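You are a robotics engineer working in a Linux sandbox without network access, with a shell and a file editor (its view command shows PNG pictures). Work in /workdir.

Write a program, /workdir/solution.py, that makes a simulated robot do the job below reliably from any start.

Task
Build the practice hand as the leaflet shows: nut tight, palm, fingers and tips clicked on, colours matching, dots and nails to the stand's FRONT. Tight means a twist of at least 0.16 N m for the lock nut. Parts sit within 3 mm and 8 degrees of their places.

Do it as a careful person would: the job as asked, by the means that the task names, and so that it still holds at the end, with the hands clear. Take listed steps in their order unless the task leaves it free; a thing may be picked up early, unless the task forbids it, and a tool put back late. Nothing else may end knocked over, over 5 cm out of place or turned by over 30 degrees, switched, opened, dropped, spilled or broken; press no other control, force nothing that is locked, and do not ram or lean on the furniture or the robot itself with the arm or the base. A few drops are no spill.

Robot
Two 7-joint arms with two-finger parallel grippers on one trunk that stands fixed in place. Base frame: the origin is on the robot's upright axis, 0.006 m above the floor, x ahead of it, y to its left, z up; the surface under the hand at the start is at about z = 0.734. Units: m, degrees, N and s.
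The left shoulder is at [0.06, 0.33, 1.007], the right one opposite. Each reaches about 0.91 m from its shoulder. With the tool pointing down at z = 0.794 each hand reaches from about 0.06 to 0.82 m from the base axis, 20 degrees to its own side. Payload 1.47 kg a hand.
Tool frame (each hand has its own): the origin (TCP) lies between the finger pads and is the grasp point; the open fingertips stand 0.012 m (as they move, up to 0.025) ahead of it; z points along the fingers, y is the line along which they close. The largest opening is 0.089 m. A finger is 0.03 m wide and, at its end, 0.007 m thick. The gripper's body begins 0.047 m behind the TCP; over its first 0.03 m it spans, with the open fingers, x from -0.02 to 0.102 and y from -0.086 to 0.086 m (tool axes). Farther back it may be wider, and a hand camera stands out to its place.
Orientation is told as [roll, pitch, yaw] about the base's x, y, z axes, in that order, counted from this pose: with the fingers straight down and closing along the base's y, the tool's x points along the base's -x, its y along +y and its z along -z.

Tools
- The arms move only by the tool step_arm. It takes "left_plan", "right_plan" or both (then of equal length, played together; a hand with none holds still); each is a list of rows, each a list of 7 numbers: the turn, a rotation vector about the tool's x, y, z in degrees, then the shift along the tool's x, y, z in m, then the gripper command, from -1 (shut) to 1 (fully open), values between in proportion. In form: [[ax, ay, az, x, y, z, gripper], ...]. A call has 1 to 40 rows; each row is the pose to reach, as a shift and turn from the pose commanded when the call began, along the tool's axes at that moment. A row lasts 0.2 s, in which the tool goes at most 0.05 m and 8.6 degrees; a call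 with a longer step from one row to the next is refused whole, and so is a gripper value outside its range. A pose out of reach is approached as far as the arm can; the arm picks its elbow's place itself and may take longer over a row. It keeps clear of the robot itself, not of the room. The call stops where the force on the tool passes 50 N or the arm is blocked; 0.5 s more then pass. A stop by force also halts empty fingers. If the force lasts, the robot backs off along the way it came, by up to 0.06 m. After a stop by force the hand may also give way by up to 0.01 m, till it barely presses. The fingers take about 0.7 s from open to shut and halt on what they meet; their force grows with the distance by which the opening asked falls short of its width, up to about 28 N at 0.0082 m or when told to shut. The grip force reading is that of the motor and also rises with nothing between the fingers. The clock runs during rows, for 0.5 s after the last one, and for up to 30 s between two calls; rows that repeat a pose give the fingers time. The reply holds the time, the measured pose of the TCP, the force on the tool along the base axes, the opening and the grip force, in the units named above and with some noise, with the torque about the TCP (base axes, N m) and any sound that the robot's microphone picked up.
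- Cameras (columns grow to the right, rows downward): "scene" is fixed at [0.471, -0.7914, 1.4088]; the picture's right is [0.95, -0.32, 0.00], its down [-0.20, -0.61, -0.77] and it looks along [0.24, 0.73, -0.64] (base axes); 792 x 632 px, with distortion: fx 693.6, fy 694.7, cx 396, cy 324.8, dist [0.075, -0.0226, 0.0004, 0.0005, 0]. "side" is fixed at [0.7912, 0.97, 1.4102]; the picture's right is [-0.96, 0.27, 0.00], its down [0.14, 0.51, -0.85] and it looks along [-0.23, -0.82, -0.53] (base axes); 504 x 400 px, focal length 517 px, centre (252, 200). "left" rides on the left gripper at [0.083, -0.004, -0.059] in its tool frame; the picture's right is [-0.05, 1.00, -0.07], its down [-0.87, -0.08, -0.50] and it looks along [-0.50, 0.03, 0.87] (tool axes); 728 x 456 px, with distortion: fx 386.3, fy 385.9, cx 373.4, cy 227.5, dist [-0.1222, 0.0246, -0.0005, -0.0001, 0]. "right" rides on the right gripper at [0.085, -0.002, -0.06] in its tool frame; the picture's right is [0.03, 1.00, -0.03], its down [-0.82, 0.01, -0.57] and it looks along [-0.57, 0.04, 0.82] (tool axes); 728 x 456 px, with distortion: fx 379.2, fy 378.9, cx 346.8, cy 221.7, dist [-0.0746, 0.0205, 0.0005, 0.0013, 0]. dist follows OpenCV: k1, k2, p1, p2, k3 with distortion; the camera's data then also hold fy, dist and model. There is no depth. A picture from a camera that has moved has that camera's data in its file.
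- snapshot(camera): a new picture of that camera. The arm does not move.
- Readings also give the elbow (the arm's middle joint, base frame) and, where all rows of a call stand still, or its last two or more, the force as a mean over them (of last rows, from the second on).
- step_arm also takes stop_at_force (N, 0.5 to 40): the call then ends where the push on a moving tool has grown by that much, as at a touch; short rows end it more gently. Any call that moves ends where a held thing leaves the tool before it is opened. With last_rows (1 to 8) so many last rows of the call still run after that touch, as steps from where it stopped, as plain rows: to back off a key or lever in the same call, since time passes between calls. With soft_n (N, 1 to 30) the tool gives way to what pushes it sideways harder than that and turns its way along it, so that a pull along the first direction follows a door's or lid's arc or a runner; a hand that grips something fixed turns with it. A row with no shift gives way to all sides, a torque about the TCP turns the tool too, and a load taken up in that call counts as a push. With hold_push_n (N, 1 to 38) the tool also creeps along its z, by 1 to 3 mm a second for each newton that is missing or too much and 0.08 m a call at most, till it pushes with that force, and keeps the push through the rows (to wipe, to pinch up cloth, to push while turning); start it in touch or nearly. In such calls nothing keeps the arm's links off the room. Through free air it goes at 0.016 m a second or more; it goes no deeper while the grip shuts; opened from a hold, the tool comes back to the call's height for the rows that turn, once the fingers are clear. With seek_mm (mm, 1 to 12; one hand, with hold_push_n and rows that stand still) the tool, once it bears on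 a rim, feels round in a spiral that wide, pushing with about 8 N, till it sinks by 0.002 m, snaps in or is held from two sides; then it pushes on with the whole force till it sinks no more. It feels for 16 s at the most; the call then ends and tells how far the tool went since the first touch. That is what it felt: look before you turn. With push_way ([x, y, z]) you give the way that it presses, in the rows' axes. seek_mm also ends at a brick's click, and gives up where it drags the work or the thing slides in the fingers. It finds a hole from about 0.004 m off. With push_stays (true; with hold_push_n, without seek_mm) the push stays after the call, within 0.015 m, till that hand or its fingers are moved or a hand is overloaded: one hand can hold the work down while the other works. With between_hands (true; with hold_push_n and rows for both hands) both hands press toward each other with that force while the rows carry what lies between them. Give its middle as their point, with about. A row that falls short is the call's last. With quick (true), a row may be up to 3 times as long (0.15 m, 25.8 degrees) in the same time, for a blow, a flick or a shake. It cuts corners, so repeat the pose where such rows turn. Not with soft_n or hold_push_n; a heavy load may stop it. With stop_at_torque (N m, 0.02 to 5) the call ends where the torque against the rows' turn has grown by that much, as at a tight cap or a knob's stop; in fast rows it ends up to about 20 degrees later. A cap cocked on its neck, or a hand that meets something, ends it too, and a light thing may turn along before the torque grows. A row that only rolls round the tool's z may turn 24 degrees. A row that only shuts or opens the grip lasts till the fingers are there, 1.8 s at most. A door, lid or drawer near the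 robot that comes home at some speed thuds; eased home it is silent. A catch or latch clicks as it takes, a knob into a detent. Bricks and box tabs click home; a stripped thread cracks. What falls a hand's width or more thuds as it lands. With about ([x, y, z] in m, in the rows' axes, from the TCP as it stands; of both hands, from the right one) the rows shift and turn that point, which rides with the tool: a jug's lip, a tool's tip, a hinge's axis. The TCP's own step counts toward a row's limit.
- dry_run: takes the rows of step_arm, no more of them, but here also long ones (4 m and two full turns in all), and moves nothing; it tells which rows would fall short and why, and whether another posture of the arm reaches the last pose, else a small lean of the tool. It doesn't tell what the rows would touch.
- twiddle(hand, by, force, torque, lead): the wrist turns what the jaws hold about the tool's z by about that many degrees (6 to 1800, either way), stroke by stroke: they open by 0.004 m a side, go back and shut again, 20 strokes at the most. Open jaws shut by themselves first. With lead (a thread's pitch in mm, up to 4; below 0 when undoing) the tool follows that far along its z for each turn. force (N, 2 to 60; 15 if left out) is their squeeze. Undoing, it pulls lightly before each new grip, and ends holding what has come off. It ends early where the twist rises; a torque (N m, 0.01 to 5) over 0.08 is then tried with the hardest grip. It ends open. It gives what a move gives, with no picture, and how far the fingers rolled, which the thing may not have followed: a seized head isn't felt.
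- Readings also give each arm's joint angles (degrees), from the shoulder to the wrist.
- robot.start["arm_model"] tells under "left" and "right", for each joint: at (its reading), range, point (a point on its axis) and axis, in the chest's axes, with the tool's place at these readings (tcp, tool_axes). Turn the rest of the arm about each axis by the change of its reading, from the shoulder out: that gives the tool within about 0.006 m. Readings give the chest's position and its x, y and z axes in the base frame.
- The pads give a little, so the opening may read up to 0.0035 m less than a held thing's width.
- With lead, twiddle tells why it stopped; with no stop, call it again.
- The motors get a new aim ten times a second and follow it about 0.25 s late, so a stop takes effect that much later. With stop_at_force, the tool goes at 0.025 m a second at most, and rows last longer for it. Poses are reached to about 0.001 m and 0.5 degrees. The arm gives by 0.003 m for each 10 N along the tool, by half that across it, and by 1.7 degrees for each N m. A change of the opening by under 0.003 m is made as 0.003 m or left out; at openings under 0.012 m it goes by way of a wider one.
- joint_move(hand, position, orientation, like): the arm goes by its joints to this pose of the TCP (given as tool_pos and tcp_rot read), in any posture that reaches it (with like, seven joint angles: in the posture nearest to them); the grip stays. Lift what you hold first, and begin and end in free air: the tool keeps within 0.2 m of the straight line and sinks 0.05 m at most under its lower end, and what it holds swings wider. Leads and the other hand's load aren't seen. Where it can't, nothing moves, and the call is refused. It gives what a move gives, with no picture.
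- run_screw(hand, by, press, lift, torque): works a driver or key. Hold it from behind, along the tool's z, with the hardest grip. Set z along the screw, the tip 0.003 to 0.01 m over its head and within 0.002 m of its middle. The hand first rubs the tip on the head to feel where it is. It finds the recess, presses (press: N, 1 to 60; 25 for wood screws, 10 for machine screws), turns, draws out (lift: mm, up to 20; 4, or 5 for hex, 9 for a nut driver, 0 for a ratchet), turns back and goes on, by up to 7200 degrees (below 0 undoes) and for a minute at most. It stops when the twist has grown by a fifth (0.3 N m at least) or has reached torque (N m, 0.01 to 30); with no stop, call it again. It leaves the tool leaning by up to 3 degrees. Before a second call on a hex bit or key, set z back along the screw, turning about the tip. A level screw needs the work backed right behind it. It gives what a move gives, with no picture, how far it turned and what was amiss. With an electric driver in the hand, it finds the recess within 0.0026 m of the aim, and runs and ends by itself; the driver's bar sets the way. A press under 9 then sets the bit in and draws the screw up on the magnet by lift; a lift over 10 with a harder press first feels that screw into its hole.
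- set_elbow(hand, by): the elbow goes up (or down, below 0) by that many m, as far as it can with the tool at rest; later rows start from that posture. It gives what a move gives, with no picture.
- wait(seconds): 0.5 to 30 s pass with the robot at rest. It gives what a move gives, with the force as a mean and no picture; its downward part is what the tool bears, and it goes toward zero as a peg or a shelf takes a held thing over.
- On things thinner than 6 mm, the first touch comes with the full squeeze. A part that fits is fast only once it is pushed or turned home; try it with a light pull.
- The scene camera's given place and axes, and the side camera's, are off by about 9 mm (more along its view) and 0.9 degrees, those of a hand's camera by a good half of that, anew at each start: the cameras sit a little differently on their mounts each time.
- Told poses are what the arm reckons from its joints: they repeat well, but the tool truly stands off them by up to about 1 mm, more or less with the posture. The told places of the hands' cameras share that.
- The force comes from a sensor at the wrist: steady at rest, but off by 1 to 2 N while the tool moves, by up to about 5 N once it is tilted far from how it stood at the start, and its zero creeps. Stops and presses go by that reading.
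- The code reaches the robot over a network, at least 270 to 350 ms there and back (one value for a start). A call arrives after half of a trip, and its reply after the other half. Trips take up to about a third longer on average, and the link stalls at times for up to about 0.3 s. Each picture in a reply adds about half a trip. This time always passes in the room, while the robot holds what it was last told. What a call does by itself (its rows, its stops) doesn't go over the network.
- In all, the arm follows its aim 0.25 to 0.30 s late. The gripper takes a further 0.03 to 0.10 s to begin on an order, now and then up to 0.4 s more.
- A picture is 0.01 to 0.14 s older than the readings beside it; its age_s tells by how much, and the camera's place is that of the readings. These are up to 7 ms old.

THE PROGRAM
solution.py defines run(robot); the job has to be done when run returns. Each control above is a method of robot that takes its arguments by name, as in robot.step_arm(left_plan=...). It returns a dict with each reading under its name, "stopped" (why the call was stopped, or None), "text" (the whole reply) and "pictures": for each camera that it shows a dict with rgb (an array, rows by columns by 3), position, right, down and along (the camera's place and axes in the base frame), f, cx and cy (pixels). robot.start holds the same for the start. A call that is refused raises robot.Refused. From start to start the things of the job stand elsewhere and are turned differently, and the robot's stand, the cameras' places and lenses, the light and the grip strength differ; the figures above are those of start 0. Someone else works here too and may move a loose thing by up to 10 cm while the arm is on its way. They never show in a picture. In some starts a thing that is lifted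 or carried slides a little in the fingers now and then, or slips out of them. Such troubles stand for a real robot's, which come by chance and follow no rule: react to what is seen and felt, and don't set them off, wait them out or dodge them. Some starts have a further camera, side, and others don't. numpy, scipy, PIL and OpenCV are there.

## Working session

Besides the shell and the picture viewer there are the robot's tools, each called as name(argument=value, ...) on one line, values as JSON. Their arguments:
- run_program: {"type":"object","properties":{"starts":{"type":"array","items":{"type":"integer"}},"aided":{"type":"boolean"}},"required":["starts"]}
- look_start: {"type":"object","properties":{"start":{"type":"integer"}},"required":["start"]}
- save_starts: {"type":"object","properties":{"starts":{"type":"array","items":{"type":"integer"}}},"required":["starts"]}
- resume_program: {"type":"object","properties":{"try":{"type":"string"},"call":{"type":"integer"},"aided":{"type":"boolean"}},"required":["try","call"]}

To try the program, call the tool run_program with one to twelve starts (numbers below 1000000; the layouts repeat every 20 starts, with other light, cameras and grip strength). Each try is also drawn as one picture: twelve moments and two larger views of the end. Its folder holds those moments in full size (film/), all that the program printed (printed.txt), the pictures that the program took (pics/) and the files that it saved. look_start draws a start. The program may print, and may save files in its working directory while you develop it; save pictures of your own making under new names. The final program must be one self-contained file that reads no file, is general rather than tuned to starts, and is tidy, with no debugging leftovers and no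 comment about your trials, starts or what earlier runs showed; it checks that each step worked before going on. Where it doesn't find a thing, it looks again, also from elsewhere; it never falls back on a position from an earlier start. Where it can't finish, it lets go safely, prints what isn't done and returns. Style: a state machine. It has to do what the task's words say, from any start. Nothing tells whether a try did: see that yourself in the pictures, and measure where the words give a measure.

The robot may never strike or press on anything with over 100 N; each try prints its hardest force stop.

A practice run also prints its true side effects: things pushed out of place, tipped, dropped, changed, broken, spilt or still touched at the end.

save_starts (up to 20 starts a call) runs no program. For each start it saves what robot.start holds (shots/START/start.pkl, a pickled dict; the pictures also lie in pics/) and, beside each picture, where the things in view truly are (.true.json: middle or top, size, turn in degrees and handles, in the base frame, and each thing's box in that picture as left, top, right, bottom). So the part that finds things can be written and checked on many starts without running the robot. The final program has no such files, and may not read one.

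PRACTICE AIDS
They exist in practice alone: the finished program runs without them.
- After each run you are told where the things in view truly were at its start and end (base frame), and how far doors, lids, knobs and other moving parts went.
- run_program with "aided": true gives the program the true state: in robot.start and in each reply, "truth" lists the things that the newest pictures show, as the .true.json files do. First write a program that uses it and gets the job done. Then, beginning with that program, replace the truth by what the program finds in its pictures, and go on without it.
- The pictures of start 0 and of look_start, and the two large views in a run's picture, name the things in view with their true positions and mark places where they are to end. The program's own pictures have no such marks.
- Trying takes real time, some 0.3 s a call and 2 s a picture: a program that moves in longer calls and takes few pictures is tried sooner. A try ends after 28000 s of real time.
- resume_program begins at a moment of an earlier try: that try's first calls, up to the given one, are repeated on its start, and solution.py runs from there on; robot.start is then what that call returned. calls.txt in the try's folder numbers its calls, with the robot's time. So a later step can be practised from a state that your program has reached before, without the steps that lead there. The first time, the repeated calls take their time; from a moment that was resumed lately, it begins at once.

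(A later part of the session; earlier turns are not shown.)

```bash
cd /workdir; cat src/o_hands.py
```

```text
# ---------------------------------------------------------------- handling

TOUCH = 5.0
PUSHES = (6, 11, 16, 21, 26, 31, 36, 40, 42, 42)
NAIL_LEAN = 3  # a jaw that bears on the nail tilts a tip backward by about this much
TIGHT = 0.27  # N m; well over the 0.16 that is asked for


class Hands:
    """Picks parts up, sets them down and puts them on."""

    def __init__(self, eyes):
        self.eyes, self.mover, self.rig, self.bench = eyes, eyes.mover, eyes.rig, eyes.bench
        self.unloaded, self.axes = np.zeros(3), TOOL_DOWN

    def feel_to(self, hand, *goals, pace=5.0, force=TOUCH):
        """Moves on till the last goal or a touch. Returns how far short of the goal the tool is."""
        self.rig.glide(hand, *goals, pace=pace, stop_at_force=force)
        self.mover.check_hold(hand)
        return apart(self.rig.tool(hand), goals[-1])[0]

    def to_height(self, hand, height, **options):
        tool = self.rig.tool(hand)
        return self.feel_to(hand, shift((height - tool[2, 3]) * Z) @ tool, **options)

    def tare(self, hand):
        self.unloaded, self.axes, self.rig.clicks = self.rig.force(hand), self.rig.tool(hand)[:3, :3], 0

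    def load(self, hand):
        return self.rig.force(hand) - self.unloaded

    def bear(self, hand, push, part):
        """Bears down on a part's seat with a force, a little toward the rod so that the stand doesn't rock."""
        inward = (self.bench.stand - self.bench.seat(part))[:3, 3] * [1, 1, 0] / 450
        self.rig.lean(hand, self.load(hand) + push * (inward - Z), self.axes)
        self.mover.check_hold(hand)

    def relax(self, hand):
        self.rig.glide(hand, self.rig.tool(hand), pace=8)
        self.mover.check_hold(hand)

    def close_on(self, hand, part, T, grasp):
        """Goes in from before a part, which has the pose T, and grips it. The opening tells how far the jaws turned it."""
        goal = T @ grasp.pose
        before = goal @ shift((8 - grasp.back) * Z)
        if self.feel_to(hand, before, goal @ shift(-4 * Z)) < 3 and self.feel_to(hand, goal, pace=1.5) < 3:
            self.tare(hand)
            self.rig.jaws(hand, 0)
        width = self.rig.opening(hand)
        ways = (turn(yaw * T[2, :3]) @ grasp.pose[:3, 1] for yaw in sorted(range(-80, 81, 5), key=abs))
        across = next((way for way in ways if 0.92 * np.ptp(grasp.body @ way) - 3.5 < width), None)
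        if across is None or width > grasp.width + 2:
            self.rig.jaws(hand, grasp.width + PICK_SPARE)
            self.feel_to(hand, before)
            raise Trouble(f"the jaws missed the {part.name}")
        tool = self.rig.tool(hand)
        held = inv(tool) @ T @ about(rot(0, -NAIL_LEAN * part.is_tip * across[1] ** 2), part.shape.middle)
        held = about(turn_onto(T[:3, :3] @ across @ tool[:3, :3], Y), apply(held, grasp.body.mean(0))) @ held
        held[1, 3] -= midway(apply(held, grasp.body))[1]
        self.mover.holds[hand], part.pose, part.stage = Hold(part, held, width), None, Stage.LOOSE

    def take(self, part, move):
        self.mover.park(OTHER[move.hand])
        self.rig.jaws(move.hand, move.grasp.width + PICK_SPARE)
        self.mover.travel(move.hand, move.posture)
        self.eyes.confirm(part, move.hand)
        self.close_on(move.hand, part, part.pose, move.grasp)

    def pick(self, part, move):
        self.take(part, move)
        self.to_height(move.hand, self.rig.tool(move.hand)[2, 3] + LIFT, force=10)
        self.eyes.sight_held(move.hand)

    def release(self, hand):
        """Lets go of a part and backs off. Returns the part's pose."""
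        hold, tool = self.mover.holds[hand], self.rig.tool(hand)
        corners = apply(hold.pose, hold.part.shape.corners)
        self.rig.jaws(hand, hold.width + RELEASE_SPARE + 1)
        self.mover.holds[hand] = None
        self.feel_to(hand, tool @ shift((corners[:, 2].min() - fingertip(hold.width) - 18) * Z), force=10)
        return tool @ hold.pose

    def carry_over(self, hand, site):
        """Brings a part above a site."""
        goal = site.pose @ inv(self.mover.holds[hand].pose)
        posture = self.mover.posture(hand, shift(site.rise * Z) @ goal, goal)[0]
        if posture is None:
            raise Trouble("the part has turned in the jaws")
        self.mover.travel(hand, posture)
        self.eyes.sight_held(hand)

    def set_down(self, hand, site):
        part = self.mover.holds[hand].part
        self.carry_over(hand, site)
        goal = self.mover.tool_for(hand, site.pose, True)
        if self.feel_to(hand, shift(25 * Z) @ goal, shift(4 * Z) @ goal) < 3:
            self.feel_to(hand, shift(-2.5 * Z) @ goal, pace=0.6, force=2.5)
        part.pose = self.release(hand)
        self.to_height(hand, goal[2, 3] + 2 * LIFT, force=10)

    def withdraw(self, hand):
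        """Lifts a hand clear of the work, and lays down what it holds."""
        hold, tool = self.mover.holds[hand], self.rig.tool(hand)
        near_stand = norm((tool - self.bench.stand)[:2, 3]) < 130
        height = self.bench.summit() + 90 if near_stand and hold else self.bench.board[2, 3] + 130
        if tool[2, 3] < height - 5:
            self.to_height(hand, height, force=10)
        if hold:
            self.mover.park(OTHER[hand])
            self.set_down(hand, resting_site(self.mover, hand))

    def let_go(self, hand):
        """Lowers what a hand still holds till it touches, and leaves it there."""
        if self.mover.holds[hand]:
            self.to_height(hand, self.bench.board[2, 3], pace=2)
            self.release(hand)
            self.withdraw(hand)

    def hand_over(self, plan):
        giver, taker, grasp = plan.move.hand, plan.takeover.hand, plan.takeover.grasp
        hold = self.mover.holds[giver]
        self.mover.travel(giver, plan.meeting)
        self.rig.jaws(taker, grasp.width + 2 * PICK_SPARE)
        self.mover.travel(taker, plan.takeover.posture)
        self.mover.check_hold(giver)
        self.eyes.sight_held(giver, [self.eyes.snap(hand) for hand in HANDS])
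        self.close_on(taker, hold.part, self.mover.held_pose(giver), grasp)
        self.release(giver)
        self.mover.park(giver)
        self.mover.check_hold(taker)

    def put_on(self, hand, site):
        """Slides the part in a hand onto its peg or rod. Returns the hands whose cameras see it there."""
        part = self.mover.holds[hand].part
        self.carry_over(hand, site)
        goal = self.mover.tool_for(hand, self.bench.seat(part), not part.shape.keyed)
        self.feel_to(hand, shift(site.rise * Z) @ goal, shift((part.travel + 7) * Z) @ goal)
        onlookers = [hand, OTHER[hand]][:1 + self.eyes.watch(OTHER[hand], part)]
        for tries in (0, 1, 7, 16):
            self.mover.check_hold(hand)
            goal = self.eyes.aim(onlookers)
            if apart(goal, self.rig.tool(hand))[1] > 35 or self.feel_to(hand, shift((part.travel + 3) * Z) @ goal, pace=2) > 3:
                raise Trouble(f"the {part.name} can't be lined up in this grip")
            if any(self.slide_on(hand, goal, k) for k in range(tries)):
                return onlookers
        raise Trouble(f"the {part.name} doesn't go on")

    def slide_on(self, hand, goal, k):
        """Lowers a part at the k-th point of a spiral round the aim. Where it meets the rim it is lifted again."""
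        hold = self.mover.holds[hand]
        part, seat = hold.part, (goal @ hold.pose)[:3, 3]
        if k:
            aside = rot(2, 137.5 * k) @ [0.7 * np.sqrt(k), 0, part.travel + 2.5]
            self.feel_to(hand, shift(aside) @ about(rot(2, (0, 5, -5)[k % 3] * part.shape.keyed), seat) @ goal, pace=1.5)
        self.tare(hand)
        for push in PUSHES[:6 if part.shape.keyed else 3]:
            if self.load(hand)[2] < 3:
                self.to_height(hand, goal[2, 3] - 2, pace=0.6 if part.shape.keyed else 1.2, force=4)
            self.bear(hand, push, part)
            height = self.rig.tool(hand)[2, 3] - goal[2, 3]
            if height < part.proud:
                return True
            if height > part.travel - 0.8:
                break
        self.relax(hand)
        self.to_height(hand, goal[2, 3] + part.travel + 2.5, pace=1.5, force=15)
        return False

    def push(self, hand, part):
        """Pushes on a part harder and harder, till it clicks or the hand slides past it. Tells whether it clicked."""
        lowest = self.rig.tool(hand)[2, 3] - part.proud
        for push in PUSHES if part.shape.keyed else ():
            if self.rig.clicks or self.rig.tool(hand)[2, 3] < lowest:
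                break
            if push > self.load(hand)[2] + 2:
                self.bear(hand, push, part)
        if self.load(hand)[2] > 8:
            self.relax(hand)
        return self.rig.clicks > 0

    def push_home(self, hand):
        """Pushes the part in a hand down on its seat, and lets go of it."""
        part = self.mover.holds[hand].part
        part.fast = self.push(hand, part) or part.shape in (COLLAR, SLEEVE)
        part.pose, part.stage = self.mover.held_pose(hand) if part.shape is NUT else self.bench.seat(part), Stage.MOUNTED
        self.release(hand)

    def pressings(self, part):
        """Ways to lay the jaws' sides on a part's top: from the front, or from the side and behind the nail for a tip.

        Each is a cost, the hand, its posture above the part, and the tool's pose on it.
        """
        corners = part.shape.solids[0].corners if part.is_tip else part.shape.corners
        crown = apply(part.pose, corners[corners[:, 2] > corners[:, 2].max() - 0.5].mean(0) + 4.5 * part.is_tip * Y)
        inward = 180 * (apply(inv(self.bench.stand), crown)[0] > 0)
        for hand, askew in itertools.product(HANDS, (-15, 0, 15)):
            R = self.bench.stand[:3, :3] @ frame(downward(inward + askew if part.is_tip else 90, 3), Z)
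            touch = pose(R, crown + R @ [16, 0, -17 if part.is_tip else -12])
            posture, cost = self.mover.posture(hand, shift(35 * Z) @ touch, touch)
            yield cost + abs(askew) / 30, hand, posture, touch

    def press(self, part):
        """Presses a part home from above, where the jaws can't slip as a grip can."""
        _, hand, posture, touch = min(self.pressings(part), key=itemgetter(0))
        if posture is None:
            raise Trouble(f"the top of the {part.name} is out of reach")
        self.mover.park(OTHER[hand])
        self.rig.jaws(hand, 17 if part.shape is PALM else 0)
        self.mover.travel(hand, posture)
        if self.feel_to(hand, shift(5 * Z) @ touch) > 3:
            raise Trouble(f"something is over the {part.name}")
        self.tare(hand)
        self.feel_to(hand, shift(-4 * Z) @ touch, pace=0.6, force=4)
        part.fast |= self.push(hand, part)
        self.rig.glide(hand, shift(35 * Z) @ touch)

    def strokes(self, seat):
        """Ways to turn the nut at any height: the cost, the hand, its first posture, the tool's first pose and the turn."""
        for hand, tilt, span in itertools.product(HANDS, (-25, -15, -5, 5, 15, 25), (90, 150)):
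            arm, R = self.rig.arms[hand], rot(1, tilt) @ TOOL_DOWN
            low_corner = R @ [-16 * np.sign(R[2, 0]), 0, fingertip(NUT_WIDTH)]
            tool = seat @ pose(R, 3 * Z - low_corner * [0.3, 0, 1])
            middle = min(range(0, 360, 5), key=lambda yaw: arm.stretch(about(rot(2, yaw), seat[:3, 3]) @ tool))
            arc = [about(rot(2, middle + yaw), seat[:3, 3]) @ tool for yaw in np.linspace(span / 2, -span / 2 - 15, 11)]
            posture, cost = self.mover.posture(hand, arc[0] @ shift(-45 * Z), *arc)
            yield cost - span / 20 + max(max(map(arm.stretch, arc)) - 600, 0) / 15, hand, posture, arc[0], span

    def stroke(self, hand, arc, axis):
        """Grips the nut and turns it along an arc. Where it resists, the hand bears down so that the stand stays put,
        and turns on in small steps. Returns the twist that the nut then bears."""
        free = self.rig.torque(hand, axis)[2]
        self.rig.jaws(hand, 0)
        if abs(self.rig.opening(hand) - NUT_WIDTH) > 4:
            raise Trouble("the jaws missed the nut")
        stopped = self.rig.glide(hand, *arc, stop_at_torque=0.3)["stopped"]
        if stopped or self.rig.torque(hand, axis)[2] - free > 0.12:
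            self.rig.lean(hand, -8 * Z, self.rig.tool(hand)[:3, :3])
            for _ in range(10):
                missing = TIGHT + free - self.rig.torque(hand, axis)[2]
                if missing <= 0:
                    break
                tool = self.rig.tool(hand)
                self.rig.play(hand, [inv(tool) @ about(rot(2, -0.4 - 3 * missing), axis) @ tool] * 3)
        return self.rig.torque(hand, axis)[2] - free

    def tighten(self, nut):
        """Screws the nut down stroke by stroke, till it is tight."""
        seat = self.bench.seat(nut)
        _, hand, posture, start, span = min(self.strokes(seat), key=itemgetter(0))
        if posture is None:
            raise Trouble("the nut is out of reach")
        self.mover.park(OTHER[hand])
        self.rig.jaws(hand, NUT_WIDTH + PICK_SPARE)
        self.mover.travel(hand, posture)
        if self.feel_to(hand, start) > 3:
            raise Trouble("the jaws don't get round the nut")
        arc = [about(rot(2, -a), seat[:3, 3]) @ shift(-PITCH * a / 360 * Z) @ start for a in np.arange(0, span + 1, 7.5)]
        for _ in range(3200 // span):
            try:
                twist = self.stroke(hand, arc, seat[:3, 3])
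            finally:
                self.rig.jaws(hand, NUT_WIDTH + 8)
            if twist >= TIGHT:
                break
            self.rig.glide(hand, *arc[np.argmin([apart(T, self.rig.tool(hand))[1] for T in arc])::-1])
        self.feel_to(hand, self.rig.tool(hand) @ shift(-45 * Z), force=10)
        nut.pose, nut.fast = seat, twist >= TIGHT
```

```bash
cd /workdir; cat src/p_job.py
```

```text
# ---------------------------------------------------------------- the job

MOST_SETBACKS = 15
PLACE_TOLERANCE, TURN_TOLERANCE = 3, 8


class State(Enum):
    CHOOSE = auto()
    SURVEY = auto()
    LOCATE = auto()
    PICK = auto()
    SET_DOWN = auto()
    HAND_OVER = auto()
    PUT_ON = auto()
    FASTEN = auto()
    CHECK = auto()
    RECOVER = auto()
    FINISH = auto()
    DONE = auto()


class Job:
    """The state machine. Each state is a method of its name that returns the next state, or raises Trouble."""

    def __init__(self, robot):
        self.bench = Bench(make_kit())
        self.mover = Mover(Rig(robot), self.bench)
        self.eyes = Eyes(self.mover)
        self.hands = Hands(self.eyes)
        self.part, self.plan, self.move, self.onlookers = None, None, None, ()
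        self.done = set()

    def run(self):
        state = State.CHOOSE
        while state is not State.DONE:
            try:
                state = getattr(self, state.name.lower())()
            except (Trouble, ValueError, cv2.error) as trouble:
                print(f"{state.name.lower()}: {trouble}")
                self.part.setbacks += 1
                state = State.RECOVER if self.part.setbacks < MOST_SETBACKS + 3 else State.FINISH

    def choose(self):
        self.part = next((part for part in self.bench.parts if part.stage < Stage.CHECKED), None)
        if self.part is None or self.part.setbacks >= MOST_SETBACKS:
            return State.FINISH
        return State.LOCATE if self.bench.surveyed else State.SURVEY

    def survey(self):
        self.eyes.survey(DICE.uniform(-50, 50, 3) * [1, 1, 0] * min(self.part.setbacks, 1))
        self.bench.surveyed = True
        return State.CHOOSE

    def locate(self):
        part, self.onlookers = self.part, ()
        if part.pose is None and part.last_seen is not None:
            self.eyes.search(part)
        if part.pose is None:
            part.setbacks += 1
            return State.SURVEY
        if part.stage is Stage.LOOSE:
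            self.eyes.inspect(part)
            return State.PICK
        self.eyes.review(part)
        return State.FASTEN if part.stage is Stage.MOUNTED else State.CHECK

    def pick(self):
        self.plan = Planner(self.mover, self.part).plan()
        self.move = self.plan.move
        self.hands.pick(self.part, self.move)
        return State.PUT_ON if self.plan.seats else State.HAND_OVER if self.plan.takeover else State.SET_DOWN

    def set_down(self):
        self.hands.set_down(self.move.hand, self.move.goal)
        self.part.moves += 1
        self.part.setbacks += self.part.moves > 2
        return State.CHOOSE

    def hand_over(self):
        self.hands.hand_over(self.plan)
        self.move = self.plan.takeover
        return State.PUT_ON

    def put_on(self):
        self.onlookers = self.hands.put_on(self.move.hand, self.move.goal)
        self.hands.push_home(self.move.hand)
        return State.FASTEN if self.part.shape is NUT else State.CHECK

    def fasten(self):
        self.onlookers = ()
        if self.part.shape is NUT:
            self.hands.tighten(self.part)
        elif self.part.shape.keyed:
            self.hands.press(self.part)
        self.part.fastenings += 1
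        return State.CHECK

    def check(self):
        """A part that is not fast, or is seen off its seat, is fastened again. If that doesn't help, it is named at the end."""
        part = self.part
        distance, angle = self.eyes.review(part, self.onlookers)
        if part.fast and distance < PLACE_TOLERANCE and angle < TURN_TOLERANCE:
            self.done.add(part)
        elif part.fastenings < 2:
            return State.FASTEN
        part.pose, part.stage = self.bench.seat(part), Stage.CHECKED
        return State.CHOOSE

    def recover(self):
        if self.bench.board is not None:
            for hand in sorted(HANDS, key=lambda hand: self.mover.holds[hand] is not None):
                self.hands.withdraw(hand)
        return State.CHOOSE

    def finish(self):
        for step, hand in itertools.product((self.hands.let_go, self.mover.park), HANDS):
            try:
                step(hand)
            except Trouble as trouble:
                print(f"finish: {trouble}")
        left = [part.name for part in self.bench.parts if part not in self.done]
        print("Not done: " + ", ".join(left) if left else "The practice hand is built.")
        return State.DONE


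def run(robot):
    Job(robot).run()
```

```bash
cd /workdir; cat src/n_eyes.py src/k_parts_find.py
```

```text
# ---------------------------------------------------------------- looking

# The views of one side of the table: how far out, the azimuth and slope of the sight line, and the camera's roll.
SURVEY = ((0.0, -15, 52, 0), (0.4, -70, 58, 0), (1.0, -10, 65, 0), (1.0, 0, 90, -70), (0.6, 75, 66, -100), (0.0, 0, 90, 40))
SIDE = {"left": 1, "right": -1}


def close_fit(part):
    """How well a part has to match from close by: a small one better, but less so after setbacks."""
    return GOOD_FIT + bool(part.parent) * max(0.16 - 0.02 * part.setbacks, 0)


class Eyes:
    """Takes the hand cameras to where they can see, and keeps what is known of the parts up to date."""

    def __init__(self, mover):
        self.mover, self.rig, self.bench = mover, mover.rig, mover.bench
        self.cameras = Cameras(mover.rig)

    def visit(self, hand, options):
        """Goes to the first of some postures that can be reached. Tells whether there was one."""
        for posture, _ in options:
            if posture is not None and (route := self.mover.route(hand, posture)):
                with suppress(Refusal):
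                    self.mover.travel(hand, posture, route)
                    return True
        return False

    def snap(self, hand):
        self.rig.settle()
        return self.cameras.snap(hand)

    def sweep(self, offset):
        """Views of the whole table from both hands."""
        views = []
        for hand, side in SIDE.items():
            self.mover.park(OTHER[hand])
            for out, azimuth, slope, roll in SURVEY:
                target = np.array([690, 90 + side * (60 + 270 * out), 750]) + offset
                outward = unit((target - self.rig.arms[hand].shoulder) * [1, 1, 0])
                ways = [unit(downward(side * azimuth, slope) + lean * outward) for lean in (0, 0.2, 0.5, 1)]
                rolls = side * roll + np.array([-15, 0, 15])
                if self.visit(hand, (self.mover.viewpoint(hand, target, way, 325 / -way[2], rolls) for way in ways)):
                    views.append(self.snap(hand))
        return views

    def first_survey(self, views):
        """Finds the board, the stand and the parts, and by them where the cameras truly sit."""
        calibration, board = Calibration(self.cameras, views), find_board(views)
        if board is None:
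            raise Trouble("the board is not to be seen")
        board, = calibration.adjust([(BOARD, board)], (6, 4, 3, 2))
        self.bench.board = self.bench.stand = board
        for hand in HANDS:
            self.cameras.greys[hand][:] = balance([view for view in views if view.hand == hand], board)
        Finder(self.bench, views).find(self.bench.parts)
        sure = [part for part in self.bench.parts if part.pose is not None and self.match(part, views_of(views, part.centre)) > 0.5]
        board, *poses = calibration.adjust([(BOARD, board)] + [(part.shape, part.pose) for part in sure], (3, 2))
        self.bench.board = self.bench.stand = board
        for part, T in zip(sure, poses):
            part.pose = T

    def survey(self, offset):
        """Looks the whole table over for the stand and all loose parts."""
        views = self.sweep(offset)
        if self.bench.board is None:
            return self.first_survey(views)
        if not self.bench.surveyed:
            stand = find_stand(views, self.bench.built(), self.bench.stand)
            if stand is None:
                raise Trouble("the stand is not to be seen")
            self.bench.move_stand(stand)
        loose = [part for part in self.bench.parts if part.stage is Stage.LOOSE]
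        for part in loose:
            part.pose = None
        Finder(self.bench, views).find(loose)

    def match(self, part, views):
        return quality(part.shape, part.pose, views, self.bench.things([part]))

    def close_views(self, target, distance):
        """Views of a place from two sides."""
        hand = min(HANDS, key=lambda h: norm(target - self.rig.arms[h].shoulder))
        self.mover.park(OTHER[hand])
        azimuth, views = heading(target - self.rig.arms[hand].shoulder), []
        for side in (1, -1):
            options = (self.mover.viewpoint(hand, target, downward(azimuth + side * turned, slope), distance * scale)
                       for scale in (1, 1.3) for turned, slope in ((50, 48), (30, 48), (60, 65), (20, 65), (15, 35)))
            if self.visit(hand, (option for option in options if option[0] is not None and self.sees(hand, option[0], target))):
                views.append(self.snap(hand))
        return views

    def sees(self, hand, posture, target):
        """Whether no other thing hides a place from a hand's camera in a posture."""
        eye = (self.rig.arms[hand].forward(posture)[0] @ self.cameras.mounts[hand])[:3, 3]
        return not any(solid.crossed(apply(inv(T), [target]), apply(inv(T), eye), 6)[0]
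                       for shape, T in self.bench.things() if shape.distance(apply(inv(T), [target])) > 7
                       for solid in shape.solids)

    def search(self, part):
        """Looks for a lost part where it was last seen: on its seat, if that is near, and all around."""
        place, seat = part.last_seen.copy(), self.bench.seat(part)
        if norm(place[:2] - seat[:2, 3]) < 60:
            fit, T = self.on_seat(part, self.close_views(apply(seat, part.shape.middle), 220))
            if fit > GOOD_FIT:
                part.pose, part.stage = T, Stage.MOUNTED
                return
        place[2] = self.bench.ground(place)
        Finder(self.bench, self.close_views(place, 320), close_fit(part)).find([part])
        part.last_seen = None

    def inspect(self, part):
        """Looks closely where a part is thought to be. If another lies there, the two were mixed up."""
        place = part.centre
        views = self.close_views(place, 160 + part.shape.radius)
        before = {p: p.pose for p in self.bench.parts if p is not part and part.parent and p.parent and p.stage is Stage.LOOSE}
        place[2] = self.bench.ground(place)
        part.lose()
        Finder(self.bench, views, close_fit(part)).assign([part, *before], [place])
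        if part.pose is None:
            part.pose = next((T for p, T in before.items() if p.pose is not T), None)
            raise Trouble(f"the {part.name} is not where it seemed to be")
        if part.is_finger:
            part.pose = set_roll(part.shape, part.pose, views, self.bench.things([part]))

    def confirm(self, part, hand):
        """Makes sure that a part still lies before a hand, and corrects its pose."""
        views, others = [self.snap(hand)], self.bench.things([part])
        upright = part.pose[2, 2] > 0.9
        part.pose = refine(part.shape, part.pose, views, (0.5, 0.5, 4, 1, 1, 0.4) if upright else (4, 0.7, 3, 1, 1, 0.4), others,
                           (8, 5, 3, 2), pose(frame(Z, X if upright else part.pose[:3, 2])))
        if self.match(part, views) < 0.2:
            part.lose()
            raise Trouble(f"the {part.name} is no longer where it was")

    def held(self):
        """The shapes and poses of what the hands hold."""
        return [(hold.part.shape, self.mover.held_pose(hand)) for hand, hold in self.mover.holds.items() if hold]

    def sight_held(self, hand, views=None, tool=None):
        """Measures how a part sits in the jaws."""
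        hold, views = self.mover.holds[hand], views or [self.snap(hand)]
        tool, shape, others = self.rig.tool(hand) if tool is None else tool, hold.part.shape, self.bench.things()
        T = tool @ hold.gripped
        axes = pose(frame(T[:3, 2], tool[:3, 1]))
        loose = np.array((2, 1, 6 * shape.keyed, 0.3, 1.2, 1.2) if len(views) == 1 else (3, 2, 6 * shape.keyed, 1, 2, 2))
        firm = loose * (0.4, 0.25, 0.15, 0.5, 1, 1) if hold.part.is_tip else loose
        fits = [refine(shape, T, views, firm, others, (7, 5, 3, 2), axes),
                refine(shape, tool @ hold.pose, views, loose, others, (20, 14, 9, 5, 3, 2), axes)]
        if shape is PALM:
            fits += [refine(shape, T @ pose(rot(2, roll)), views, loose, others, (7, 5, 3, 2), axes) for roll in (-20, 20)]
        elif hold.part.is_finger and len(views) > 1:
            fits.append(set_roll(shape, fits[0], views, others))
        merits = np.array([quality(shape, fit, views, others) for fit in fits])
        merits[1:] *= 0.75 if hold.part.is_tip else 0.9
        hold.pose = inv(tool) @ fits[merits.argmax()]
        if merits.argmax():
            hold.gripped = hold.pose
        return merits.max()

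    def watch(self, hand, part):
        """Brings a hand's camera before the stand, where it sees a part's seat."""
        target = apply(self.bench.seat(part), part.travel * Z)
        front = heading(self.bench.stand[:3, 1])
        busy = self.rig.tool(OTHER[hand])
        own = target - apply(busy, self.cameras.mounts[OTHER[hand]][:3, 3])
        ways = [downward(front + azimuth, slope) for azimuth in range(-60, 61, 20) for slope in (12, 25)]
        ways.sort(key=lambda way: abs(way @ unit(own)) + 0.3 * SIDE[hand] * way[1] + 0.01 * abs(heading(way) - front))
        return self.visit(hand, (self.mover.viewpoint(hand, target, way, distance, (-30, 0, 30, 180))
                                 for distance in (215, 260) for way in ways))

    def track(self, views, part):
        """Corrects the stand's pose, which may shift as a part is put on."""
        built, others = self.bench.built(), self.bench.loose() + (self.held() or [(part.shape, self.bench.seat(part))])
        spread = (0, 0, 3 if built.marks else 0.3, 2, 2, 0)
        fits = [refine(built, self.bench.stand, views, spread, others, reaches[first:])
                for reaches in [(28, 20, 13, 9, 6, 4, 2)] for first in (4, 2, 0)]
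        merit, T = max(((support(built, T, views, others), T) for T in fits), key=itemgetter(0))
        if merit < 0.3:
            self.bench.surveyed = False
            raise Trouble("the stand is not where it was")
        self.bench.move_stand(T)

    def anchor(self, view, part):
        """Shifts a view's camera so that it shows the peg for a part just where that is thought to be."""
        shape, T = (part.parent.shape, part.parent.pose) if part.parent else (STAND, self.bench.stand)
        others = [thing for thing in self.bench.things() if thing[0] is not shape] + self.held()
        top = apply(part.seat, part.travel * Z)
        seen = refine(shape, T, [view], (0.7, 0.7, 0, 0.7, 0.7, 0.5), others, (6, 4, 3, 2), pivot=top)
        view.pose = shift(apply(T, top) - apply(seen, top)) @ view.pose

    def aim(self, hands):
        """The tool's pose that puts the part in the first hand on its seat, as the hands' cameras see the two."""
        hand, part = hands[0], self.mover.holds[hands[0]].part
        views = [self.snap(h) for h in hands]
        if len(views) > 1:
            self.track(views, part)
        for view in views:
            self.anchor(view, part)
        tool = views[0].pose @ inv(self.cameras.mounts[hand])
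        self.sight_held(hand, views, tool)
        return self.rig.tool(hand) @ inv(tool) @ self.mover.tool_for(hand, self.bench.seat(part), not part.shape.keyed)

    def on_seat(self, part, views):
        """How well some views show a part on or just over its seat, and in which pose."""
        self.track(views, part)
        for view in views:
            self.anchor(view, part)
        seat, others = self.bench.seat(part), self.bench.things([part])
        fits = [refine(part.shape, seat @ shift(height * Z), views, (2, 2, 4 * part.shape.keyed, 1, 1, 2), others, (7, 5, 3, 2))
                for height in (0, 0.7 * part.proud)]
        return max(((quality(part.shape, T, views, others), T) for T in fits), key=itemgetter(0))

    def review(self, part, hands=()):
        """How far a part stands off its seat, seen from where some hands are or else from close by."""
        fit, T = self.on_seat(part, [self.snap(hand) for hand in hands]) if len(hands) > 1 else (0, None)
        if fit < GOOD_FIT:
            fit, T = self.on_seat(part, self.close_views(part.centre, 220))
        if fit < 0.6 * GOOD_FIT:
            part.lose()
            raise Trouble(f"the {part.name} is not on its seat")
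        part.pose = T
        return apart(self.bench.seat(part), T)


# ---------------------------------------------------------------- finding the parts

WORK_X, WORK_Y = (-440, 510), (-185, 215)
GOOD_FIT = 0.3
STRESS = {"skin": 1, "brass": 1, "black": 1, "white": 1.5, "hole": 1.5}


def balance(views, board):
    """The board's grey as one camera sees it."""
    places = apply(board, grid(range(-370, 371, 10), range(-115, 136, 10)))
    return np.median(np.vstack([np.multiply(colours[shown], view.grey) for view in views
                                for colours, shown in [colours_at(view, places)]]), 0)


def plainness(view, board):
    """How much each pixel looks like the bare board or table that lies behind it, from 0 to 1."""
    around = np.r_[box(range(-400, 480, 8), (-160, -150, 170, 185), (-8,)), box((410, 440, 470), range(-150, 180, 8), (-8,))]
    colours, shown = colours_at(view, apply(board, around))
    red, green, blue = np.log(np.median(colours[shown], 0) + 0.05) if shown.sum() > 8 else np.zeros(3)
    on_board = np.zeros(view.rgb.shape[:2], np.uint8)
    pixels = view.project(grid(np.linspace(*BOARD_X, 40), np.linspace(*BOARD_Y, 15)), board)
    for cell in np.stack([pixels[:-1, :-1], pixels[1:, :-1], pixels[1:, 1:], pixels[:-1, 1:]], 2).reshape(-1, 4, 2):
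        if view.inside(cell, -150).all():
            cv2.fillConvexPoly(on_board, cell.astype(np.int32), 1)
    table = (within(norm(view.tones[..., :2] - [red - green, blue - green]), 0, 0.04, 0.08)
             * within(view.tones[..., 2] - red, -9, 0.1, 0.25))
    grey = within(norm(view.tones[..., :2]), 0, 0.04, 0.05) * within(view.tones[..., 2], -0.2, 0.15, 0.15)
    return np.where(cv2.erode(on_board, None), grey, np.maximum(table, grey))


def spot_pixels(shape, colour, poses, view):
    """Where a shape's spots of one colour show in a view for each pose, and the area that each shows."""
    points, normals, seen = shape.spots[colour]
    R, p = poses[:, :3, :3], poses[:, None, :3, 3]
    eye = unit(((view.pose[:3, 3] - p) @ R)[:, 0] - shape.middle)
    areas = np.maximum(eye @ normals.T - 0.15 * norm(normals), 0) * seen[(eye @ BEARINGS.T).argmax(1)]
    return view.project(points @ R.transpose(0, 2, 1) + p), areas


def agreement(shape, T, views, others=()):
    """For each colour of a shape: the area that the views show in this colour, and the area that they should."""
    tally = {colour: np.zeros(2) for colour in shape.spots}
    for view, colour in itertools.product(views, shape.spots):
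        (pixels,), (areas,) = spot_pixels(shape, colour, T[None], view)
        shown = view.shows(apply(T, shape.spots[colour][0]), others)
        u, v = pixels[shown].round().astype(int).T
        areas = areas[shown] * (view.focal[0] / norm(T[:3, 3] - view.pose[:3, 3])) ** 2
        tally[colour] += areas @ likeness(colour, view.tones[v, u]), areas.sum()
    return tally


def quality(shape, T, views, others=()):
    """How well a shape in a pose matches the edges and the colours of the views, from 0 to 1."""
    right, due = np.array(list(agreement(shape, T, views, others).values())).T
    weight = due / (due + 0.04 * due.sum() + 1)
    return support(shape, T, views, others) * (weight @ (right / (due + 1))) / (weight.sum() + 1e-6)


def set_roll(shape, T, views, others=()):
    """A finger's pose with its turn about its own axis set right, by its outlines and by where its dot shows or doesn't."""
    def merit(T):
        seen, due = agreement(shape, T, views, others)[shape.marks[0].colour]
        return support(shape, T, views, others) + 0.25 * (2 * seen - due) / (due + 15)
    return max((refine(shape, T @ pose(rot(2, roll)), views, (1, 1, 12, 1, 1, 1), others, (4, 3, 2, 2), T)
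                for roll in range(0, 360, 20)), key=merit)


def views_of(views, point, most=5):
    """The nearest of the views that show a point."""
    shown = [view for view in views if view.shows(point[None], margin=3)[0] and view.inside(view.project(point), 12)]
    return sorted(shown, key=lambda view: norm(view.pose[:3, 3] - point))[:most]


class Finder:
    """Looks for parts that rest on the board or the table, in a set of views."""

    def __init__(self, bench, views, least=GOOD_FIT):
        self.bench, self.views, self.least = bench, views, least
        self.things, self.maps = [], {}
        self.plain = {view: plainness(view, bench.board).astype(np.float16) for view in views}

    def evidence(self, view, colour):
        """What each pixel says for (up to 1) or against (down to -1) something new of a colour."""
        if (view, colour) not in self.maps:
            like, plain = likeness(colour, view.tones), self.plain[view].astype(np.float32)
            evidence = like * (1 - 0.95 * plain) - (1 - like) * (0.4 + 0.4 * plain)
            evidence[view.covered(self.things, 1) > 0] = -0.05
            evidence[~view.free] = evidence[[0, -1]] = evidence[:, [0, -1]] = 0
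            self.maps[view, colour] = evidence.astype(np.float16)
        return self.maps[view, colour]

    def lookup(self, view, colour, pixels):
        u, v = (np.clip(pixels[..., k] + 0.5, 0, view.size[k] - 1).astype(np.int32) for k in (0, 1))
        return self.evidence(view, colour)[v, u].astype(np.float32)

    def clues(self, colour, heights, blur, most):
        """The places on the ground over which the views agree on seeing a colour."""
        places = apply(self.bench.board, grid(np.arange(*WORK_X, 2), np.arange(*WORK_Y, 2)))
        places[..., 2] = self.bench.ground(places)
        merit = np.full(places.shape[:2], -1.0)
        for height in heights:
            total, count = 0, 0.7
            for view in self.views:
                said = self.lookup(view, colour, view.project(places + height * Z))
                weight = (said != 0) * np.minimum((350 / norm(places - view.pose[:3, 3])) ** 3, 1.5)
                total, count = total + weight * np.maximum(said, -0.15), count + weight
            merit = np.maximum(merit, ndimage.gaussian_filter(total / count, blur / 2))
        peaks = (merit == ndimage.maximum_filter(merit, 11 + int(blur))) & (merit > 0.06)
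        return list(places[peaks][np.argsort(-merit[peaks])[:most]])

    def guesses(self, shape, place):
        """Unlike resting poses near a place, each with the area that speaks for it and that area's share."""
        yaws = np.arange(0, 360, 15)
        turns = np.vstack([rot(2, yaws if shape.keyed or tilt == 90 else [0]) @ rot(0, tilt) @ rot(2, roll)
                           for tilt, roll in shape.rests])
        poses = pose(turns, place - turns @ shape.middle * [1, 1, 0] - (turns[:, 2] @ shape.corners.T).min(1)[:, None] * Z)
        steps = grid(*[np.linspace(-1, 1, 9)] * 2).reshape(-1, 3)
        steps = steps[norm(steps) < 1.1] * (9 + 0.25 * shape.radius)
        merit, ideal = np.zeros((len(poses), len(steps))), np.ones(len(poses))
        views = views_of(self.views, place + 10 * Z, 4)
        for view, colour in itertools.product(views, shape.spots):
            pixels, areas = spot_pixels(shape, colour, poses, view)
            which, spot = np.nonzero(areas)
            moves = (view.project(place + steps + 10 * Z) - view.project(place + 10 * Z)).astype(np.float32)
            said = self.lookup(view, colour, pixels[which, spot, None].astype(np.float32) + moves)
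            shares = csr_matrix((areas[which, spot], (which, np.arange(len(which)))), (len(poses), len(which)))
            merit += STRESS.get(colour, 4) / len(views) * (shares @ said)
            ideal += STRESS.get(colour, 4) / len(views) * (shares @ (said[:, len(steps) // 2] != 0))
        poses[:, :3, 3] += steps[merit.argmax(1)]
        merit, kept = merit.max(1), []
        share = merit / ideal
        for k in np.argsort(-merit / np.sqrt(ideal)):
            alike = (poses[k, :3, :3] * poses[kept, :3, :3]).sum(1)[:, 0 if shape is PALM else 2:].min(1)
            if (alike < (0.3 if share.max() > 0.5 else 0.8)).all():
                kept.append(k)
        return [(merit[k], share[k], poses[k]) for k in kept]

    def leanings(self, shape, T):
        """A guess as it is and, where it lies across the board's edge, also leaning on that."""
        yield T
        corners = apply(T, shape.corners)
        ground = self.bench.ground(corners)
        if np.ptp(ground) > 0:
            slope = np.linalg.lstsq(corners[:, :2] - corners[:, :2].mean(0), ground - ground.mean())[0]
            T = about(turn_onto(Z, np.r_[-unit(slope) * min(norm(slope), 0.25), 1]), corners.mean(0)) @ T
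            corners = apply(T, shape.corners)
        gap = (corners[:, 2] - self.bench.ground(corners)).min()
        if np.ptp(ground) > 0 or abs(gap) > 2:
            yield shift(-gap * Z) @ T

    def polish(self, shape, T):
        """A guess fitted to the edges, and its quality."""
        views = views_of(self.views, apply(T, shape.middle))
        spread, reach = (7, 7, 12, 4, 4, 3), 2 + shape.radius // 6
        T = refine(shape, T, views[:3], spread, self.things, (reach, 1 + reach // 2))
        if quality(shape, T, views[:3], self.things) < 0.5 * GOOD_FIT:
            return 0, T
        T = refine(shape, T, views, spread, self.things, (4, 3, 2))
        return quality(shape, T, views, self.things), T

    def places_for(self, parts):
        shape = parts[0].shape
        if parts[0].parent is None:
            return self.clues(shape.solids[0].colour, (10,) if shape.height < 20 else (20, 40), 12, 4)
        places = self.clues("skin", (9,), 4, len(parts) + 4)
        for part in parts:
            for solid in part.shape.solids:
                if solid.colour not in STRESS:
                    places += [p for p in self.clues(solid.colour, (3, 9, 15), 1.5, 2)
                               if all(norm(p - known) > 17 for known in places)]
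        return places

    def assign(self, parts, places=None):
        """Gives each of some similar parts the pose that suits it best, no two in one place."""
        self.things, self.maps = self.bench.things(), {}
        heaps, table = [], {}
        for place in places or self.places_for(parts):
            guesses = [self.guesses(part.shape, place) for part in parts]
            top_merit, top_share = np.max([guess[:2] for found in guesses for guess in found], 0)
            for row, (part, found) in enumerate(zip(parts, guesses)):
                for merit, share, guess in found:
                    if merit < 0.4 * top_merit or share < max(0.72 * top_share - 0.05, 0.03):
                        continue
                    fit, T = max((self.polish(part.shape, T) for T in self.leanings(part.shape, guess)), key=itemgetter(0))
                    centre = apply(T, part.shape.middle)[:2]
                    heap = next((k for k, known in enumerate(heaps) if norm(known - centre) < 15), len(heaps))
                    if fit > table.get((row, heap), (self.least,))[0]:
                        heaps[heap:heap + 1], table[row, heap] = [centre], (fit, T)
        fits = np.array([[table.get((row, heap), (0,))[0] for heap in range(len(heaps))] for row in range(len(parts))])
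        for row, heap in zip(*linear_sum_assignment(-fits ** 2)):
            if fits[row, heap]:
                parts[row].pose = table[row, heap][1]

    def find(self, parts):
        """Finds what it can of the parts, the large ones first."""
        for shape in (PALM, SLEEVE, COLLAR, NUT):
            for part in parts:
                if part.shape is shape:
                    self.assign([part])
        small = [part for part in parts if part.parent]
        if small:
            self.assign(small)
```

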